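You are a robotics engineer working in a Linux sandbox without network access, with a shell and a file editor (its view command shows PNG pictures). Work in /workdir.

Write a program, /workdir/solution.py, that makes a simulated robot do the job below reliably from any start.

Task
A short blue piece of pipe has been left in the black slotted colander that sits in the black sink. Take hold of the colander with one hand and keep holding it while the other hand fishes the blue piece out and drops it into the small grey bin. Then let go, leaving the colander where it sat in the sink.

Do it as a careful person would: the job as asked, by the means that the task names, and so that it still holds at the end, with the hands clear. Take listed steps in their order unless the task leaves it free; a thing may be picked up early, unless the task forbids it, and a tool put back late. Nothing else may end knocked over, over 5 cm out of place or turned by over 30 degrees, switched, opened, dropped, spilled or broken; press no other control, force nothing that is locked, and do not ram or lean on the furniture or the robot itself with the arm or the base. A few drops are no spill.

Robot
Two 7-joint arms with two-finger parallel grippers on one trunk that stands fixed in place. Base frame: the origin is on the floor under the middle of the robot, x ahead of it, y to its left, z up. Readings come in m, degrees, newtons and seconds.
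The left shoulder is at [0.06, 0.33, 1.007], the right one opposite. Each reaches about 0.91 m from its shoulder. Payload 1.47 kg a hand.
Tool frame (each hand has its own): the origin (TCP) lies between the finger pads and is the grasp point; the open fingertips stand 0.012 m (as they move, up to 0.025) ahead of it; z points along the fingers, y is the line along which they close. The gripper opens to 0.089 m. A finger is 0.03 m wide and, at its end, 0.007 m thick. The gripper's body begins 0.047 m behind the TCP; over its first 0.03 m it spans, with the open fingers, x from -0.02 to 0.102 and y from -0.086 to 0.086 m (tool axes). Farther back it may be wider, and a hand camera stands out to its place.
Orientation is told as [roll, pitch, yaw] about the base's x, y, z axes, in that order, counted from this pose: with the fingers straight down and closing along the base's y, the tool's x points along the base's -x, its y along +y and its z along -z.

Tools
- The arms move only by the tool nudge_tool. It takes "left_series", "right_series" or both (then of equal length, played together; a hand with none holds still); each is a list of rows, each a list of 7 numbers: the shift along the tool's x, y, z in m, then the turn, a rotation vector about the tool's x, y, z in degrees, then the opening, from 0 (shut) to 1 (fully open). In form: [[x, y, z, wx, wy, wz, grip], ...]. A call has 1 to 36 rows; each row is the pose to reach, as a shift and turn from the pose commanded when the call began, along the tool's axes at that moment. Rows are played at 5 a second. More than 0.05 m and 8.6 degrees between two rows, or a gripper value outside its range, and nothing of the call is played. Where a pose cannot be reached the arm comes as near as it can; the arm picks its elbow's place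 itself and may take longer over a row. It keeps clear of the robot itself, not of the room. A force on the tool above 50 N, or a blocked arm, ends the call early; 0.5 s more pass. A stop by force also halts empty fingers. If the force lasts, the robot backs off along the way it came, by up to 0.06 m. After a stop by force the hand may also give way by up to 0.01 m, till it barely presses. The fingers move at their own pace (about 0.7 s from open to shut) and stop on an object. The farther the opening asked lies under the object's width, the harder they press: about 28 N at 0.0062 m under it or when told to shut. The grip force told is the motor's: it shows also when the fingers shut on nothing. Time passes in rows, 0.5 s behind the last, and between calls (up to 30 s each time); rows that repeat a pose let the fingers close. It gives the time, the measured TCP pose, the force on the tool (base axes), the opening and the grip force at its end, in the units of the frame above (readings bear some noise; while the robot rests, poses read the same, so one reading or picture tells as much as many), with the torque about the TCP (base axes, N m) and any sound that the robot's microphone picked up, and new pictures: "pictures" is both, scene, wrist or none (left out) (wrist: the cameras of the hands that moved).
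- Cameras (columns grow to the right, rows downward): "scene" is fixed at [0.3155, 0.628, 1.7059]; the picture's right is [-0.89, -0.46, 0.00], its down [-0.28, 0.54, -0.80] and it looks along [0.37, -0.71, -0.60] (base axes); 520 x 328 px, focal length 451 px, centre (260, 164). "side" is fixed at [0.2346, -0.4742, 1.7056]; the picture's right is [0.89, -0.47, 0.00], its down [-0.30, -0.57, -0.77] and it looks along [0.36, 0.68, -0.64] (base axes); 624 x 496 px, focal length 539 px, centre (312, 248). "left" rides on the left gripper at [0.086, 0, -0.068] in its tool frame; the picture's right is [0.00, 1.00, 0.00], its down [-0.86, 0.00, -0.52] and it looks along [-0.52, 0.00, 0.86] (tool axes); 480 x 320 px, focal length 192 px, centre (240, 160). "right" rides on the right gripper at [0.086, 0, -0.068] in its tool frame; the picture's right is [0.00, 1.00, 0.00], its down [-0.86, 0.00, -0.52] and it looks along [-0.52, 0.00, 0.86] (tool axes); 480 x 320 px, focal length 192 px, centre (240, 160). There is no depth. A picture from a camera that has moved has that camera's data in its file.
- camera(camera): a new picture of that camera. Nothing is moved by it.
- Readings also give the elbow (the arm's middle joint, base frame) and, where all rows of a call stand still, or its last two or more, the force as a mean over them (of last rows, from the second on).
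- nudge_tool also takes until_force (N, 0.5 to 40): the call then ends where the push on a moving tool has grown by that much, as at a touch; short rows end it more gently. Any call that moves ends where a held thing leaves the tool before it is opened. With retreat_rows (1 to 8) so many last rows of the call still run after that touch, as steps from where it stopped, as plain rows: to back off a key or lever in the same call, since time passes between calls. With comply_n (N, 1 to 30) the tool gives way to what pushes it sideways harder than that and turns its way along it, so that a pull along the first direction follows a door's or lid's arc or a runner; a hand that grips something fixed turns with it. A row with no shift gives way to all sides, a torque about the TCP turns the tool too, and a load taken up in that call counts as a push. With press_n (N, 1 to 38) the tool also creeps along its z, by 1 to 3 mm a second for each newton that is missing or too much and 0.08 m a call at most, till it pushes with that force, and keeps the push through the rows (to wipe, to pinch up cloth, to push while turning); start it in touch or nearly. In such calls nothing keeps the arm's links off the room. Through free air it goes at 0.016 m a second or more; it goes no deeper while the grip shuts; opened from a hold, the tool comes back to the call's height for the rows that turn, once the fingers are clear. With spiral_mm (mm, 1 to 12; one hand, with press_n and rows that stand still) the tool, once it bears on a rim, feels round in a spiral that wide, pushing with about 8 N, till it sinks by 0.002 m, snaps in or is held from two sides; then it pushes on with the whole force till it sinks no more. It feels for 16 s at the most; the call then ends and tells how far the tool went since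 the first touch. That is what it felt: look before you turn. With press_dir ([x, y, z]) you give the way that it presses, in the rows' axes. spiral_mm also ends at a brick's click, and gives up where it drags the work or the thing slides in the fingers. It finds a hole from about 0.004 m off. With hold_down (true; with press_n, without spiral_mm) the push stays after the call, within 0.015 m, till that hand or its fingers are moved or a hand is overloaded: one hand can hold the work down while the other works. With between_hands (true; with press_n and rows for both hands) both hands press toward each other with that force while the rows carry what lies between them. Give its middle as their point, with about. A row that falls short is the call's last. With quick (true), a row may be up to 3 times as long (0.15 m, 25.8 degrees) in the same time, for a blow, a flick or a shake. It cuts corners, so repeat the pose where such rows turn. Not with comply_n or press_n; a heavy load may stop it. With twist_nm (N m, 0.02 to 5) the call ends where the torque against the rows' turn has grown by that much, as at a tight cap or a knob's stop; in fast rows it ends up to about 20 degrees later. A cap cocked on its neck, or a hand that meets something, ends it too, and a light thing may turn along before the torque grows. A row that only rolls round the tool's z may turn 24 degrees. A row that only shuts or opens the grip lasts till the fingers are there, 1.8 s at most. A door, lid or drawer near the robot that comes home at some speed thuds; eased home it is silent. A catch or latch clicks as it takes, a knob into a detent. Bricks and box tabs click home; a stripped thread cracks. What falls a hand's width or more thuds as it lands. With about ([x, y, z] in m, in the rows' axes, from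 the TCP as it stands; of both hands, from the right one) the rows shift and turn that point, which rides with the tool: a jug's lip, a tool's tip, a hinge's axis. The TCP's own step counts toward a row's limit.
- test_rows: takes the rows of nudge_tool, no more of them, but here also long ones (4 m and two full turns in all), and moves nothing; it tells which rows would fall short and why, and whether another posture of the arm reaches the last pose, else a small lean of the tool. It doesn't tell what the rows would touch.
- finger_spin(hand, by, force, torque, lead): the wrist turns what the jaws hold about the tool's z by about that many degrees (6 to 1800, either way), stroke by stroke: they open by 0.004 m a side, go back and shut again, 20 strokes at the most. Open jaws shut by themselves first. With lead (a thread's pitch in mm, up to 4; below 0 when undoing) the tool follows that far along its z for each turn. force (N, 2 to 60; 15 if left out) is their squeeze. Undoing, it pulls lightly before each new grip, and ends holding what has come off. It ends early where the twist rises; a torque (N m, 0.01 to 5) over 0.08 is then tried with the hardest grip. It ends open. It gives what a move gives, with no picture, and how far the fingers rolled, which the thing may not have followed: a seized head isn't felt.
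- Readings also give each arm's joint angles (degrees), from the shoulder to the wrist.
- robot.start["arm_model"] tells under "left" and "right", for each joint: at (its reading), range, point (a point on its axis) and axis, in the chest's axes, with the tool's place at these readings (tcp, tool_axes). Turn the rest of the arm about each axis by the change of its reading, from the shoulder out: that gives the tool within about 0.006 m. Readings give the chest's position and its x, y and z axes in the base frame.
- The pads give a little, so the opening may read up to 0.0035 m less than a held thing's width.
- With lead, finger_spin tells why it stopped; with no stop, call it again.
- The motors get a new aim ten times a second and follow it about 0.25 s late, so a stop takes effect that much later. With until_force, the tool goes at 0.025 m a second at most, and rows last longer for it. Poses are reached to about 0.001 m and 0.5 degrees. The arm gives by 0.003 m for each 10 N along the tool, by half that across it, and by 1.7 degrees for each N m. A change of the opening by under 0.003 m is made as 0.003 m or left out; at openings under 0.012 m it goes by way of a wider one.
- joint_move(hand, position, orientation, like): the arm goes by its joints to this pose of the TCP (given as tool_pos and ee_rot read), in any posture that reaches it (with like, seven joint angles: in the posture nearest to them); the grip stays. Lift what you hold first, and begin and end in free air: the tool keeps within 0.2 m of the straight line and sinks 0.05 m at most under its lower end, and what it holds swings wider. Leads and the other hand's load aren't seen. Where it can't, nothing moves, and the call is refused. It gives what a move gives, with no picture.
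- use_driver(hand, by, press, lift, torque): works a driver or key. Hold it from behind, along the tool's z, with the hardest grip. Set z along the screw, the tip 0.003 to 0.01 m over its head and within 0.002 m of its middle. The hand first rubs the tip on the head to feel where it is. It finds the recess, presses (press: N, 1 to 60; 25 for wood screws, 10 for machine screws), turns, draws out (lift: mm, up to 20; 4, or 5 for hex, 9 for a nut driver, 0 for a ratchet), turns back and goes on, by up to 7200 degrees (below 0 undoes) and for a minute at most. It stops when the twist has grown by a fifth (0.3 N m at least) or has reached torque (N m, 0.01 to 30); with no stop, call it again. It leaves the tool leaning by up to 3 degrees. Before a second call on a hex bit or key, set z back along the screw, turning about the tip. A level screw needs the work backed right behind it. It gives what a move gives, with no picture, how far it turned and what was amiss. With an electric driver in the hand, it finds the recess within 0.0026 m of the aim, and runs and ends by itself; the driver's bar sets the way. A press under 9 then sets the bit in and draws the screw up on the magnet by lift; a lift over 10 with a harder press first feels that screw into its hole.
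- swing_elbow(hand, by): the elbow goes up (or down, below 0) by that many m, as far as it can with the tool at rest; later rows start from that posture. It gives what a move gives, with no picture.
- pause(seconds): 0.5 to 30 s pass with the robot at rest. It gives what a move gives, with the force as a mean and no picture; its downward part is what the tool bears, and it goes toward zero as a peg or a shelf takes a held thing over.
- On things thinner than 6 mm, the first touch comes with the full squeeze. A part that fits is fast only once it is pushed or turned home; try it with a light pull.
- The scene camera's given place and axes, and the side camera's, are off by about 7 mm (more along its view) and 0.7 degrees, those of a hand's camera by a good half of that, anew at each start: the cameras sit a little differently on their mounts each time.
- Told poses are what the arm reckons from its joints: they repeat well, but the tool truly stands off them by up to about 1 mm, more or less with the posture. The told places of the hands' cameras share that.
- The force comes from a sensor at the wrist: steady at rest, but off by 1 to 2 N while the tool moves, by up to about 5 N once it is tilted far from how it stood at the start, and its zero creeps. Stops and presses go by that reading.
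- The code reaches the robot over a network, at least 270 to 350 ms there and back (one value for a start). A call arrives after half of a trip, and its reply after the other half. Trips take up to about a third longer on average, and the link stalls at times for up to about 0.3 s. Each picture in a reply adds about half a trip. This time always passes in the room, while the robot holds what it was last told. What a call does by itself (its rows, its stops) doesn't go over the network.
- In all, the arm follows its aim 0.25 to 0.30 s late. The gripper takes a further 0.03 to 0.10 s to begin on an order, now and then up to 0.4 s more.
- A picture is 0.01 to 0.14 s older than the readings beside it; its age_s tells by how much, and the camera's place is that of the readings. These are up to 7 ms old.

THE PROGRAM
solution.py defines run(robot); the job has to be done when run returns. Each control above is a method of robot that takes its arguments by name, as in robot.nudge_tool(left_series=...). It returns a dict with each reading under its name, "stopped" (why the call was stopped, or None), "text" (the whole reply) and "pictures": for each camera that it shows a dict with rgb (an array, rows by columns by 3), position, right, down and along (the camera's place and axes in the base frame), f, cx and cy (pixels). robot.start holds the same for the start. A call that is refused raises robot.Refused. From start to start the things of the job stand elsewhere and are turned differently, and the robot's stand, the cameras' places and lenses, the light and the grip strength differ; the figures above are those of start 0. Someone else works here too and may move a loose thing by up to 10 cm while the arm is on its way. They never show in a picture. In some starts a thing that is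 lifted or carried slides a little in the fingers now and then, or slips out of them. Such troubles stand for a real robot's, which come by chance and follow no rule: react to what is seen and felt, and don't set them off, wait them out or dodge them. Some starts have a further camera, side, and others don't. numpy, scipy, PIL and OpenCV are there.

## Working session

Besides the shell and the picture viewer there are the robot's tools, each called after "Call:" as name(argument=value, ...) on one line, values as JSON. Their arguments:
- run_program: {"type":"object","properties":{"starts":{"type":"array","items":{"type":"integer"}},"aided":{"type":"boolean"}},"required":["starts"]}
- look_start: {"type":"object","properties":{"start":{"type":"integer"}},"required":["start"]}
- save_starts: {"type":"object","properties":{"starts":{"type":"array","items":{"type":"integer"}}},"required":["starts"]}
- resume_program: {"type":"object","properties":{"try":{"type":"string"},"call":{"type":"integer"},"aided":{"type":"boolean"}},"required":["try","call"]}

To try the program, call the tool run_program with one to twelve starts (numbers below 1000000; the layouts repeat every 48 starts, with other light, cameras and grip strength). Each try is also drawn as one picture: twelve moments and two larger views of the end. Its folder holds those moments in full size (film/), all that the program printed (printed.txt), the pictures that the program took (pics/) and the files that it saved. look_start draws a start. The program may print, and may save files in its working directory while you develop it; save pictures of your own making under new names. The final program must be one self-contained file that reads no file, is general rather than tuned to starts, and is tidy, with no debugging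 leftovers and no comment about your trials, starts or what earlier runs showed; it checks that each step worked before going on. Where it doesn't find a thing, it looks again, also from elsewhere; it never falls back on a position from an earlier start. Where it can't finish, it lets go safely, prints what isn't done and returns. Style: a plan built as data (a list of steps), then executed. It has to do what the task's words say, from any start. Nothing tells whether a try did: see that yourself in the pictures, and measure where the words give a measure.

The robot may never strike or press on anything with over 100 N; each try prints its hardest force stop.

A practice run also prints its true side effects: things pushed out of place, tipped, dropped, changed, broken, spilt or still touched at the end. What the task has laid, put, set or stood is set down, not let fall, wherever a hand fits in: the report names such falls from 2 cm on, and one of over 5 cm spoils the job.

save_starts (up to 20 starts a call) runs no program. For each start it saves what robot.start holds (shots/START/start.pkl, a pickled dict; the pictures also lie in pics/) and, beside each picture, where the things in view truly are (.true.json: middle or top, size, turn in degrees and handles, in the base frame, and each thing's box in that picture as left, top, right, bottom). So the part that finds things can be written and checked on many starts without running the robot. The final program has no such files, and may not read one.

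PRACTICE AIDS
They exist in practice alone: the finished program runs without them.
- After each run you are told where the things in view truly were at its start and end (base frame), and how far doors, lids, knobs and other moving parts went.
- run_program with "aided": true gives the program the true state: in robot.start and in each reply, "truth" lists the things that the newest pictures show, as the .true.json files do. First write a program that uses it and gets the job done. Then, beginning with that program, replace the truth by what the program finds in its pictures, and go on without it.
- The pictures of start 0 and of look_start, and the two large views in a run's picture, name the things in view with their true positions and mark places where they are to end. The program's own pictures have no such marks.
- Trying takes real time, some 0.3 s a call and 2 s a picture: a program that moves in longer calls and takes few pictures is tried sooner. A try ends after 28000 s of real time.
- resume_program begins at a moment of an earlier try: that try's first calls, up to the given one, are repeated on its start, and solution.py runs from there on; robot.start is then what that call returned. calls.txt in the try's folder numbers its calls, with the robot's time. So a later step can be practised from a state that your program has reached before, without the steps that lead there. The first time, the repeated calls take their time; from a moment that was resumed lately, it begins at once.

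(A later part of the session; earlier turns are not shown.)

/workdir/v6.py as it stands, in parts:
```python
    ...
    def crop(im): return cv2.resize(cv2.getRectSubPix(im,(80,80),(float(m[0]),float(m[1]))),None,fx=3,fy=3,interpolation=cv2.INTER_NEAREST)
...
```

View /tmp/miss.png

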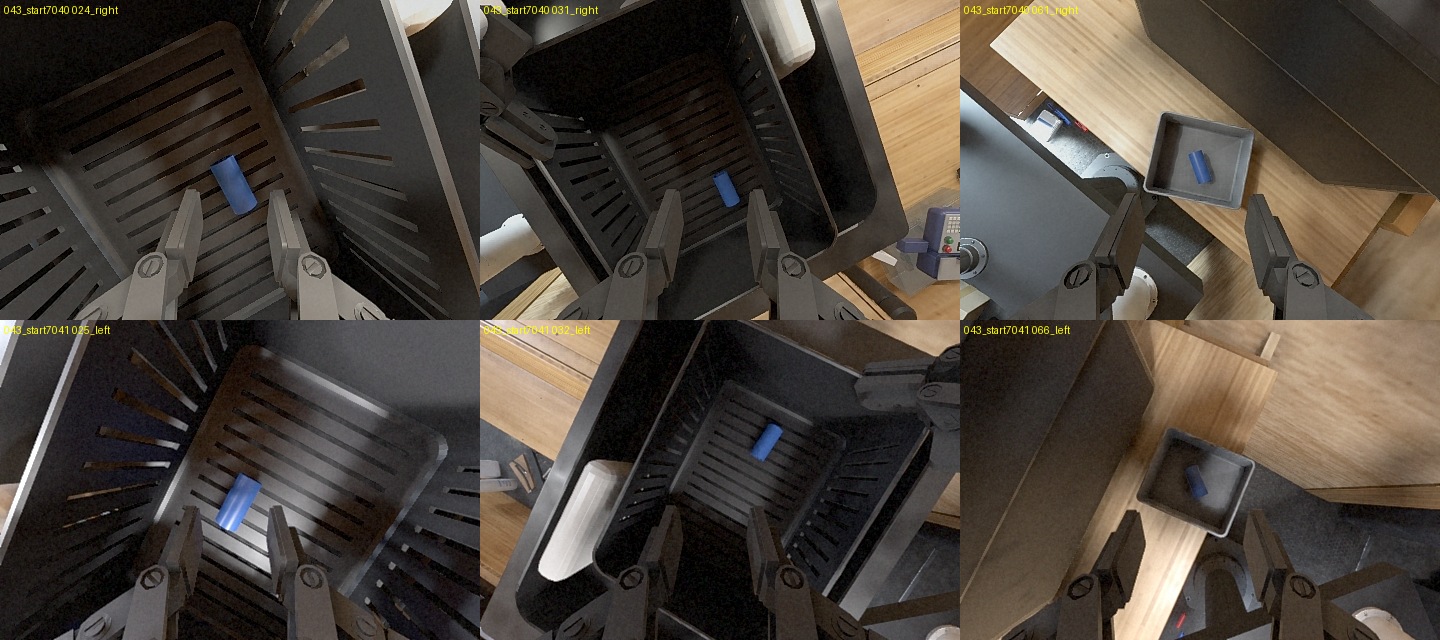

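Call:
run_program(starts=[7044,7045,7046,7047,7048,7049,7050,7051,7052,7053,7054,7055])

```text
start 7044: the program ran to its end; ended at 111 s after 46 calls; force stops 0; side effects: none; picture: runs/044_start7044/film.png
truly, at the start (base frame, m): sink colander middle [0.62, -0.21, 1.122], turned 90.0 degrees; pipe offcut middle [0.65, -0.21, 1.076], turned 90.0 degrees; parts bin middle [0.381, -0.123, 0.925], turned 85.0 degrees; flanged sink middle [0.64, -0.15, 1.097], turned 90.0 degrees
truly, at the end (base frame, m): sink colander middle [0.619, -0.21, 1.122], turned 90.0 degrees; pipe offcut middle [0.379, -0.127, 0.915], turned 137.0 degrees; parts bin middle [0.381, -0.123, 0.925], turned 85.0 degrees; flanged sink middle [0.64, -0.15, 1.097], turned 90.0 degrees; foam packing block middle [0.765, -0.09, 1.111]; sink bowl middle [0.64, -0.145, 0.977], turned 90.0 degrees
Could not grip the pipe: it is not seen where it was before.
Done: the pipe is in the bin and the colander is where it sat.

start 7045: the program ran to its end; ended at 85 s after 41 calls; force stops 0; side effects: none; picture: runs/044_start7045/film.png
truly, at the start (base frame, m): sink colander middle [0.62, -0.21, 1.122], turned 90.0 degrees; pipe offcut middle [0.65, -0.21, 1.076], turned 90.0 degrees; parts bin middle [0.379, -0.129, 0.925], turned 116.0 degrees; flanged sink middle [0.64, -0.15, 1.097], turned 90.0 degrees; foam packing block middle [0.765, -0.09, 1.111]
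truly, at the end (base frame, m): sink colander middle [0.619, -0.209, 1.122], turned 91.0 degrees; pipe offcut middle [0.377, -0.13, 0.915], turned -59.0 degrees; parts bin middle [0.379, -0.129, 0.925], turned 116.0 degrees; flanged sink middle [0.64, -0.15, 1.097], turned 90.0 degrees; foam packing block middle [0.765, -0.09, 1.111]; sink bowl middle [0.64, -0.145, 0.977], turned 90.0 degrees
Done: the pipe is in the bin and the colander is where it sat.

start 7046: the program ran to its end; ended at 97 s after 40 calls; force stops 0; side effects: none; picture: runs/044_start7046/film.png
truly, at the start (base frame, m): sink colander middle [0.67, -0.21, 1.122], turned 90.0 degrees; pipe offcut middle [0.7, -0.21, 1.076], turned 90.0 degrees; parts bin middle [0.43, 0.024, 0.925], turned -67.0 degrees
truly, at the end (base frame, m): sink colander middle [0.671, -0.21, 1.122], turned 90.0 degrees; pipe offcut middle [0.432, 0.028, 0.915], turned 150.0 degrees; parts bin middle [0.43, 0.024, 0.925], turned -67.0 degrees; flanged sink middle [0.69, -0.15, 1.097], turned 90.0 degrees; foam packing block middle [0.815, -0.09, 1.111]; sink bowl middle [0.69, -0.145, 0.977], turned 90.0 degrees
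Done: the pipe is in the bin and the colander is where it sat.

start 7047: the program ran to its end; ended at 101 s after 43 calls; force stops 0; side effects: none; picture: runs/044_start7047/film.png
truly, at the start (base frame, m): sink colander middle [0.67, -0.26, 1.122], turned 90.0 degrees; pipe offcut middle [0.7, -0.26, 1.076], turned 90.0 degrees; parts bin middle [0.455, 0.075, 0.925], turned -3.0 degrees; flanged sink middle [0.69, -0.2, 1.097], turned 90.0 degrees
truly, at the end (base frame, m): sink colander middle [0.671, -0.26, 1.122], turned 90.0 degrees; pipe offcut middle [0.454, 0.077, 0.915], turned -118.0 degrees; parts bin middle [0.455, 0.075, 0.925], turned -3.0 degrees; flanged sink middle [0.69, -0.2, 1.097], turned 90.0 degrees; foam packing block middle [0.815, -0.14, 1.111]; sink bowl middle [0.69, -0.195, 0.977], turned 90.0 degrees; drain kit carton middle [0.75, 0.084, 0.957], turned 90.0 degrees
Done: the pipe is in the bin and the colander is where it sat.

start 7048: the program ran to its end; ended at 107 s after 47 calls; force stops 0; side effects: none; picture: runs/044_start7048/film.png
truly, at the start (base frame, m): sink colander middle [0.693, 0.255, 1.122], turned 135.0 degrees; pipe offcut middle [0.714, 0.276, 1.076], turned 135.0 degrees; parts bin middle [0.288, 0.34, 0.925], turned 126.0 degrees
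truly, at the end (base frame, m): sink colander middle [0.694, 0.255, 1.122], turned 135.0 degrees; pipe offcut middle [0.289, 0.341, 0.915], turned 105.0 degrees; parts bin middle [0.288, 0.34, 0.925], turned 126.0 degrees; flanged sink middle [0.665, 0.311, 1.097], turned 135.0 degrees; foam packing block middle [0.711, 0.442, 1.111]; sink bowl middle [0.661, 0.315, 0.977], turned 135.0 degrees; drain kit carton middle [0.506, 0.554, 0.957], turned 135.0 degrees
Could not grip the pipe: it is not seen where it was before.
Done: the pipe is in the bin and the colander is where it sat.

start 7049: the program ran to its end; ended at 85 s after 40 calls; force stops 0; side effects: none; picture: runs/044_start7049/film.png
truly, at the start (base frame, m): sink colander middle [0.693, 0.113, 1.122], turned 135.0 degrees; pipe offcut middle [0.714, 0.134, 1.076], turned 135.0 degrees; parts bin middle [0.479, -0.02, 0.925], turned 105.0 degrees; flanged sink middle [0.665, 0.17, 1.097], turned 135.0 degrees
truly, at the end (base frame, m): sink colander middle [0.695, 0.11, 1.122], turned 135.0 degrees; pipe offcut middle [0.483, -0.022, 0.915], turned -122.0 degrees; parts bin middle [0.479, -0.02, 0.925], turned 105.0 degrees; flanged sink middle [0.665, 0.17, 1.097], turned 135.0 degrees; foam packing block middle [0.711, 0.3, 1.111]; sink bowl middle [0.661, 0.173, 0.977], turned 135.0 degrees
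Done: the pipe is in the bin and the colander is where it sat.

start 7050: the program ran to its end; ended at 85 s after 41 calls; force stops 0; side effects: none; picture: runs/044_start7050/film.png
truly, at the start (base frame, m): sink colander middle [0.62, -0.21, 1.122], turned 90.0 degrees; pipe offcut middle [0.65, -0.21, 1.076], turned 90.0 degrees; parts bin middle [0.367, 0.101, 0.925], turned -7.0 degrees; flanged sink middle [0.64, -0.15, 1.097], turned 90.0 degrees
truly, at the end (base frame, m): sink colander middle [0.619, -0.211, 1.122], turned 89.0 degrees; pipe offcut middle [0.367, 0.095, 0.915], turned 31.0 degrees; parts bin middle [0.367, 0.101, 0.925], turned -7.0 degrees; flanged sink middle [0.64, -0.15, 1.097], turned 90.0 degrees; foam packing block middle [0.765, -0.09, 1.111]; sink bowl middle [0.64, -0.145, 0.977], turned 90.0 degrees; drain kit carton middle [0.7, 0.134, 0.957], turned 90.0 degrees
Done: the pipe is in the bin and the colander is where it sat.

start 7051: the program ran to its end; ended at 90 s after 42 calls; force stops 0; side effects: none; picture: runs/044_start7051/film.png
truly, at the start (base frame, m): sink colander middle [0.62, -0.26, 1.122], turned 90.0 degrees; pipe offcut middle [0.65, -0.26, 1.076], turned 90.0 degrees; parts bin middle [0.37, 0.049, 0.925], turned -104.0 degrees
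truly, at the end (base frame, m): sink colander middle [0.619, -0.261, 1.122], turned 90.0 degrees; pipe offcut middle [0.37, 0.054, 0.915], turned 62.0 degrees; parts bin middle [0.37, 0.049, 0.925], turned -104.0 degrees; flanged sink middle [0.64, -0.2, 1.097], turned 90.0 degrees; foam packing block middle [0.765, -0.14, 1.111]; sink bowl middle [0.64, -0.195, 0.977], turned 90.0 degrees; drain kit carton middle [0.7, 0.084, 0.957], turned 90.0 degrees
Done: the pipe is in the bin and the colander is where it sat.

start 7052: the program ran to its end; ended at 82 s after 40 calls; force stops 0; side effects: none; picture: runs/044_start7052/film.png
truly, at the start (base frame, m): sink colander middle [0.764, 0.113, 1.122], turned 135.0 degrees; pipe offcut middle [0.785, 0.134, 1.076], turned 135.0 degrees; parts bin middle [0.532, 0.006, 0.925], turned -28.0 degrees
truly, at the end (base frame, m): sink colander middle [0.761, 0.113, 1.122], turned 136.0 degrees; pipe offcut middle [0.532, 0.009, 0.915], turned -164.0 degrees; parts bin middle [0.532, 0.006, 0.925], turned -28.0 degrees; flanged sink middle [0.735, 0.17, 1.097], turned 135.0 degrees; sink bowl middle [0.732, 0.173, 0.977], turned 135.0 degrees; foam packing block middle [0.781, 0.3, 1.111]
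Done: the pipe is in the bin and the colander is where it sat.

start 7053: the program ran to its end; ended at 98 s after 43 calls; force stops 0; side effects: none; picture: runs/044_start7053/film.png
truly, at the start (base frame, m): sink colander middle [0.67, -0.21, 1.122], turned 90.0 degrees; pipe offcut middle [0.7, -0.21, 1.076], turned 90.0 degrees; parts bin middle [0.41, 0.042, 0.925], turned -6.0 degrees
truly, at the end (base frame, m): sink colander middle [0.67, -0.211, 1.122], turned 89.0 degrees; pipe offcut middle [0.407, 0.04, 0.915], turned 133.0 degrees; parts bin middle [0.41, 0.042, 0.925], turned -6.0 degrees; flanged sink middle [0.69, -0.15, 1.097], turned 90.0 degrees; foam packing block middle [0.815, -0.09, 1.111]; sink bowl middle [0.69, -0.145, 0.977], turned 90.0 degrees
Done: the pipe is in the bin and the colander is where it sat.

start 7054: the program ran to its end; ended at 81 s after 40 calls; force stops 0; side effects: none; picture: runs/044_start7054/film.png
truly, at the start (base frame, m): sink colander middle [0.62, -0.26, 1.122], turned 90.0 degrees; pipe offcut middle [0.65, -0.26, 1.076], turned 90.0 degrees; parts bin middle [0.367, -0.219, 0.925], turned 11.0 degrees; flanged sink middle [0.64, -0.2, 1.097], turned 90.0 degrees
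truly, at the end (base frame, m): sink colander middle [0.618, -0.262, 1.122], turned 89.0 degrees; pipe offcut middle [0.365, -0.221, 0.915], turned -15.0 degrees; parts bin middle [0.367, -0.219, 0.925], turned 11.0 degrees; flanged sink middle [0.64, -0.2, 1.097], turned 90.0 degrees; foam packing block middle [0.765, -0.14, 1.111]; sink bowl middle [0.64, -0.195, 0.977], turned 90.0 degrees
Done: the pipe is in the bin and the colander is where it sat.

start 7055: the program ran to its end; ended at 98 s after 43 calls; force stops 0; side effects: none; picture: runs/044_start7055/film.png
truly, at the start (base frame, m): sink colander middle [0.67, -0.26, 1.122], turned 90.0 degrees; pipe offcut middle [0.7, -0.26, 1.076], turned 90.0 degrees; parts bin middle [0.413, 0.063, 0.925], turned -171.0 degrees
truly, at the end (base frame, m): sink colander middle [0.668, -0.261, 1.122], turned 89.0 degrees; pipe offcut middle [0.423, 0.057, 0.915], turned -137.0 degrees; parts bin middle [0.413, 0.063, 0.925], turned -171.0 degrees; flanged sink middle [0.69, -0.2, 1.097], turned 90.0 degrees; foam packing block middle [0.815, -0.14, 1.111]; sink bowl middle [0.69, -0.195, 0.977], turned 90.0 degrees; drain kit carton middle [0.75, 0.084, 0.957], turned 90.0 degrees
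Done: the pipe is in the bin and the colander is where it sat.
```

```bash
cd /workdir && ls runs/044_start7055/film | tr '\n' ' '; echo; python - <<'E'
import glob, collections, os
from PIL import Image, ImageDraw
import numpy as np
c=collections.defaultdict(set)
for f in sorted(glob.glob('runs/04[1-4]_start7*/printed.txt')):
    s=f.split('start')[1][:4]
    for l in open(f):
        c[l.strip()[:62]].add(s)
for k,v in c.items(): print(len(v),k,sorted(v) if len(v)<10 else '')
print('tries with a setback', len(set().union(*[v for k,v in c.items() if k.startswith('Could')])))
S=Image.new('RGB',(320*5,200*10))
for i,s in enumerate(range(7046,7056)):
    im=Image.open(f'runs/044_start{s}/film.png').convert('RGB')
    for j,k in enumerate((7,8,9,10,11)):
        t=im.crop((320*(k%4),200*(k//4),320*(k%4+1),200*(k//4+1)))
        t=Image.fromarray(((np.asarray(t)/255.)**0.7*255).astype('uint8'))
        ImageDraw.Draw(t).text((4,186),str(s),fill=(255,255,0))
        S.paste(t,(320*j,200*i))
S.crop((0,0,1600,1000)).save('/tmp/last_a.png'); S.crop((0,1000,1600,2000)).save('/tmp/last_b.png')
E
md5sum solution.py runs/041_start7008/solution.py runs/044_start7055/solution.py; grep -nE "^(import|from) " solution.py; grep -nE "truth|pickle|[^_]open\(|imwrite|\.save" solution.py
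```

```text
00_0s.png 01_2s.png 02_23s.png 03_28s.png 04_43s.png 05_51s.png 06_65s.png 07_66s.png 08_77s.png 09_82s.png 10_94s.png 11_98s.png 
2 Could not lift the pipe out: the left hand was stopped on its  ['7008', '7031']
48 Done: the pipe is in the bin and the colander is where it sat. 
6 Could not grip the pipe: it is not seen where it was before. ['7016', '7023', '7024', '7031', '7044', '7048']
3 Could not lift the pipe out: the right hand was stopped on its ['7026', '7029', '7030']
2 Could not grip the pipe: the fingers missed it. ['7040', '7041']
tries with a setback 12
5cbd25b09e6fc79eba2246d2a49365de  solution.py
5cbd25b09e6fc79eba2246d2a49365de  runs/041_start7008/solution.py
5cbd25b09e6fc79eba2246d2a49365de  runs/044_start7055/solution.py
7:import collections
8:import contextlib
9:import itertools
10:from dataclasses import dataclass, replace
11:from typing import Callable
13:import cv2
14:import numpy as np
15:from scipy.optimize import minimize
16:from scipy.spatial.transform import Rotation
```

View /tmp/last_a.png

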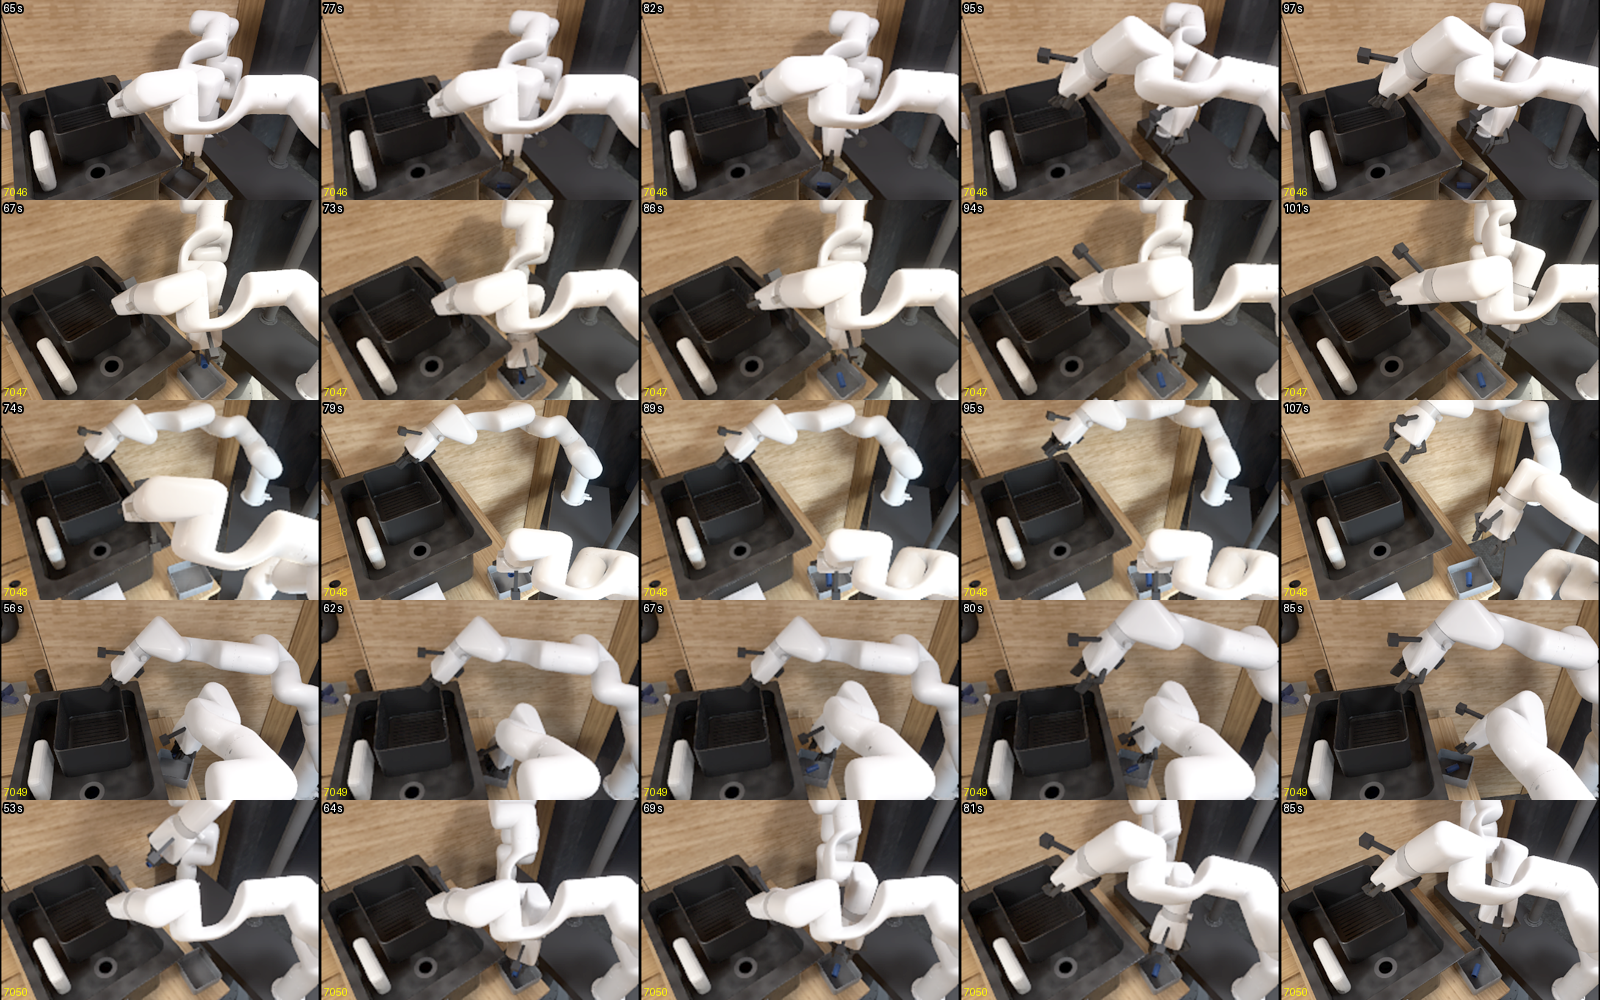

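View /tmp/last_b.png

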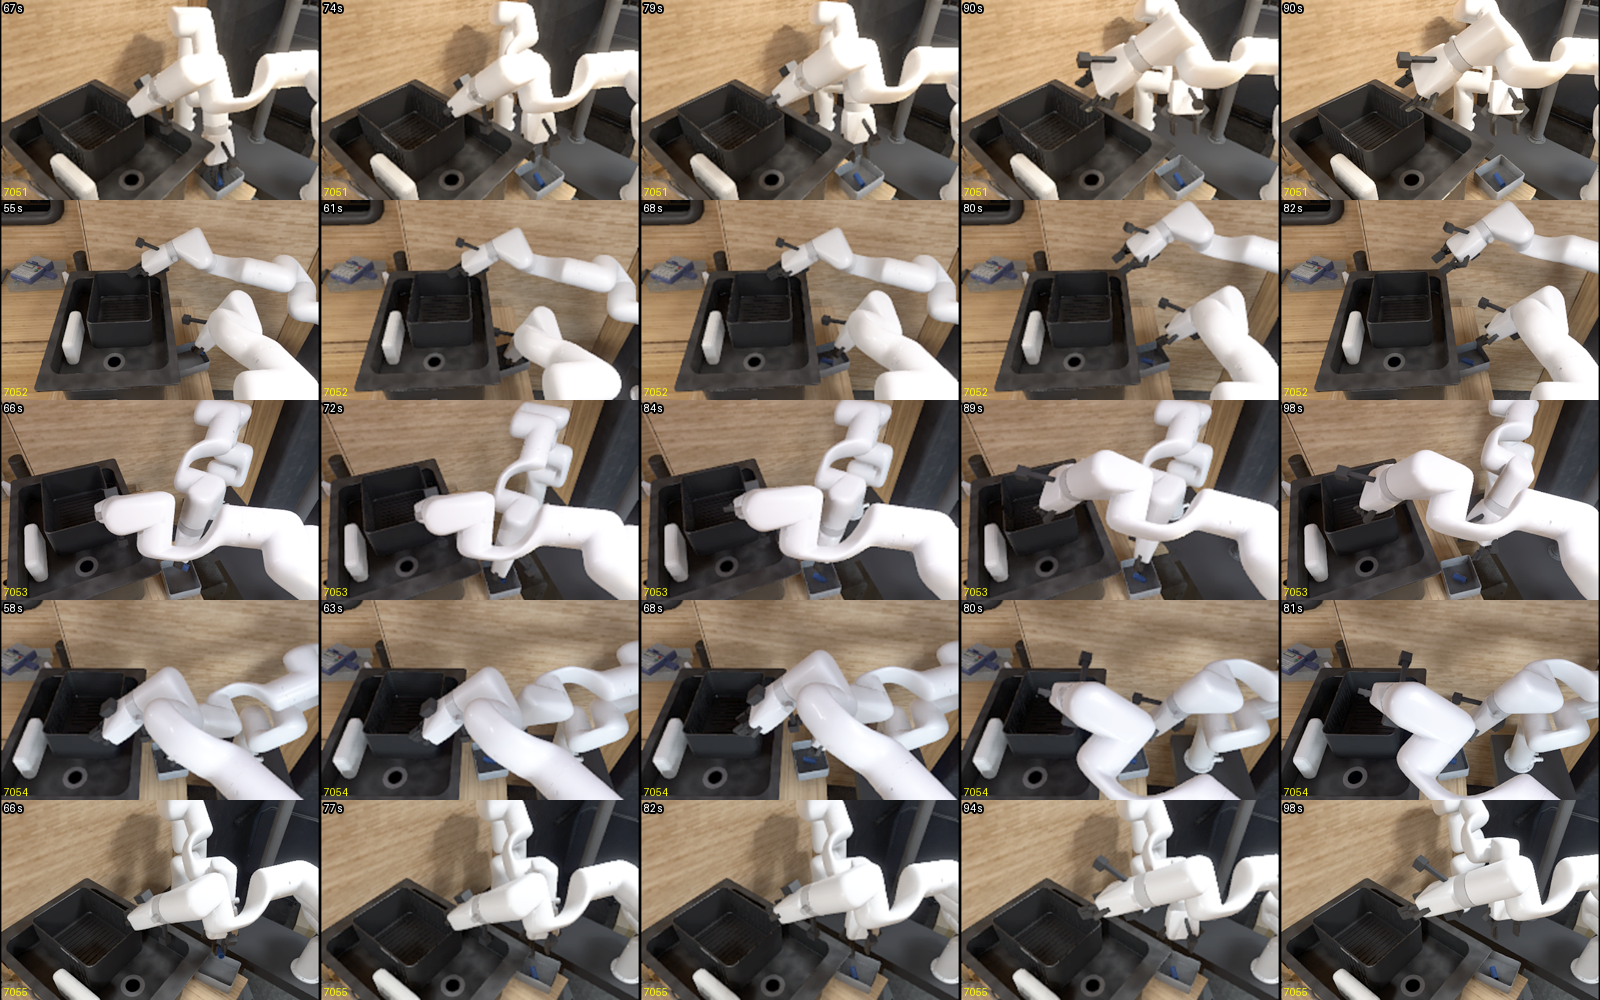

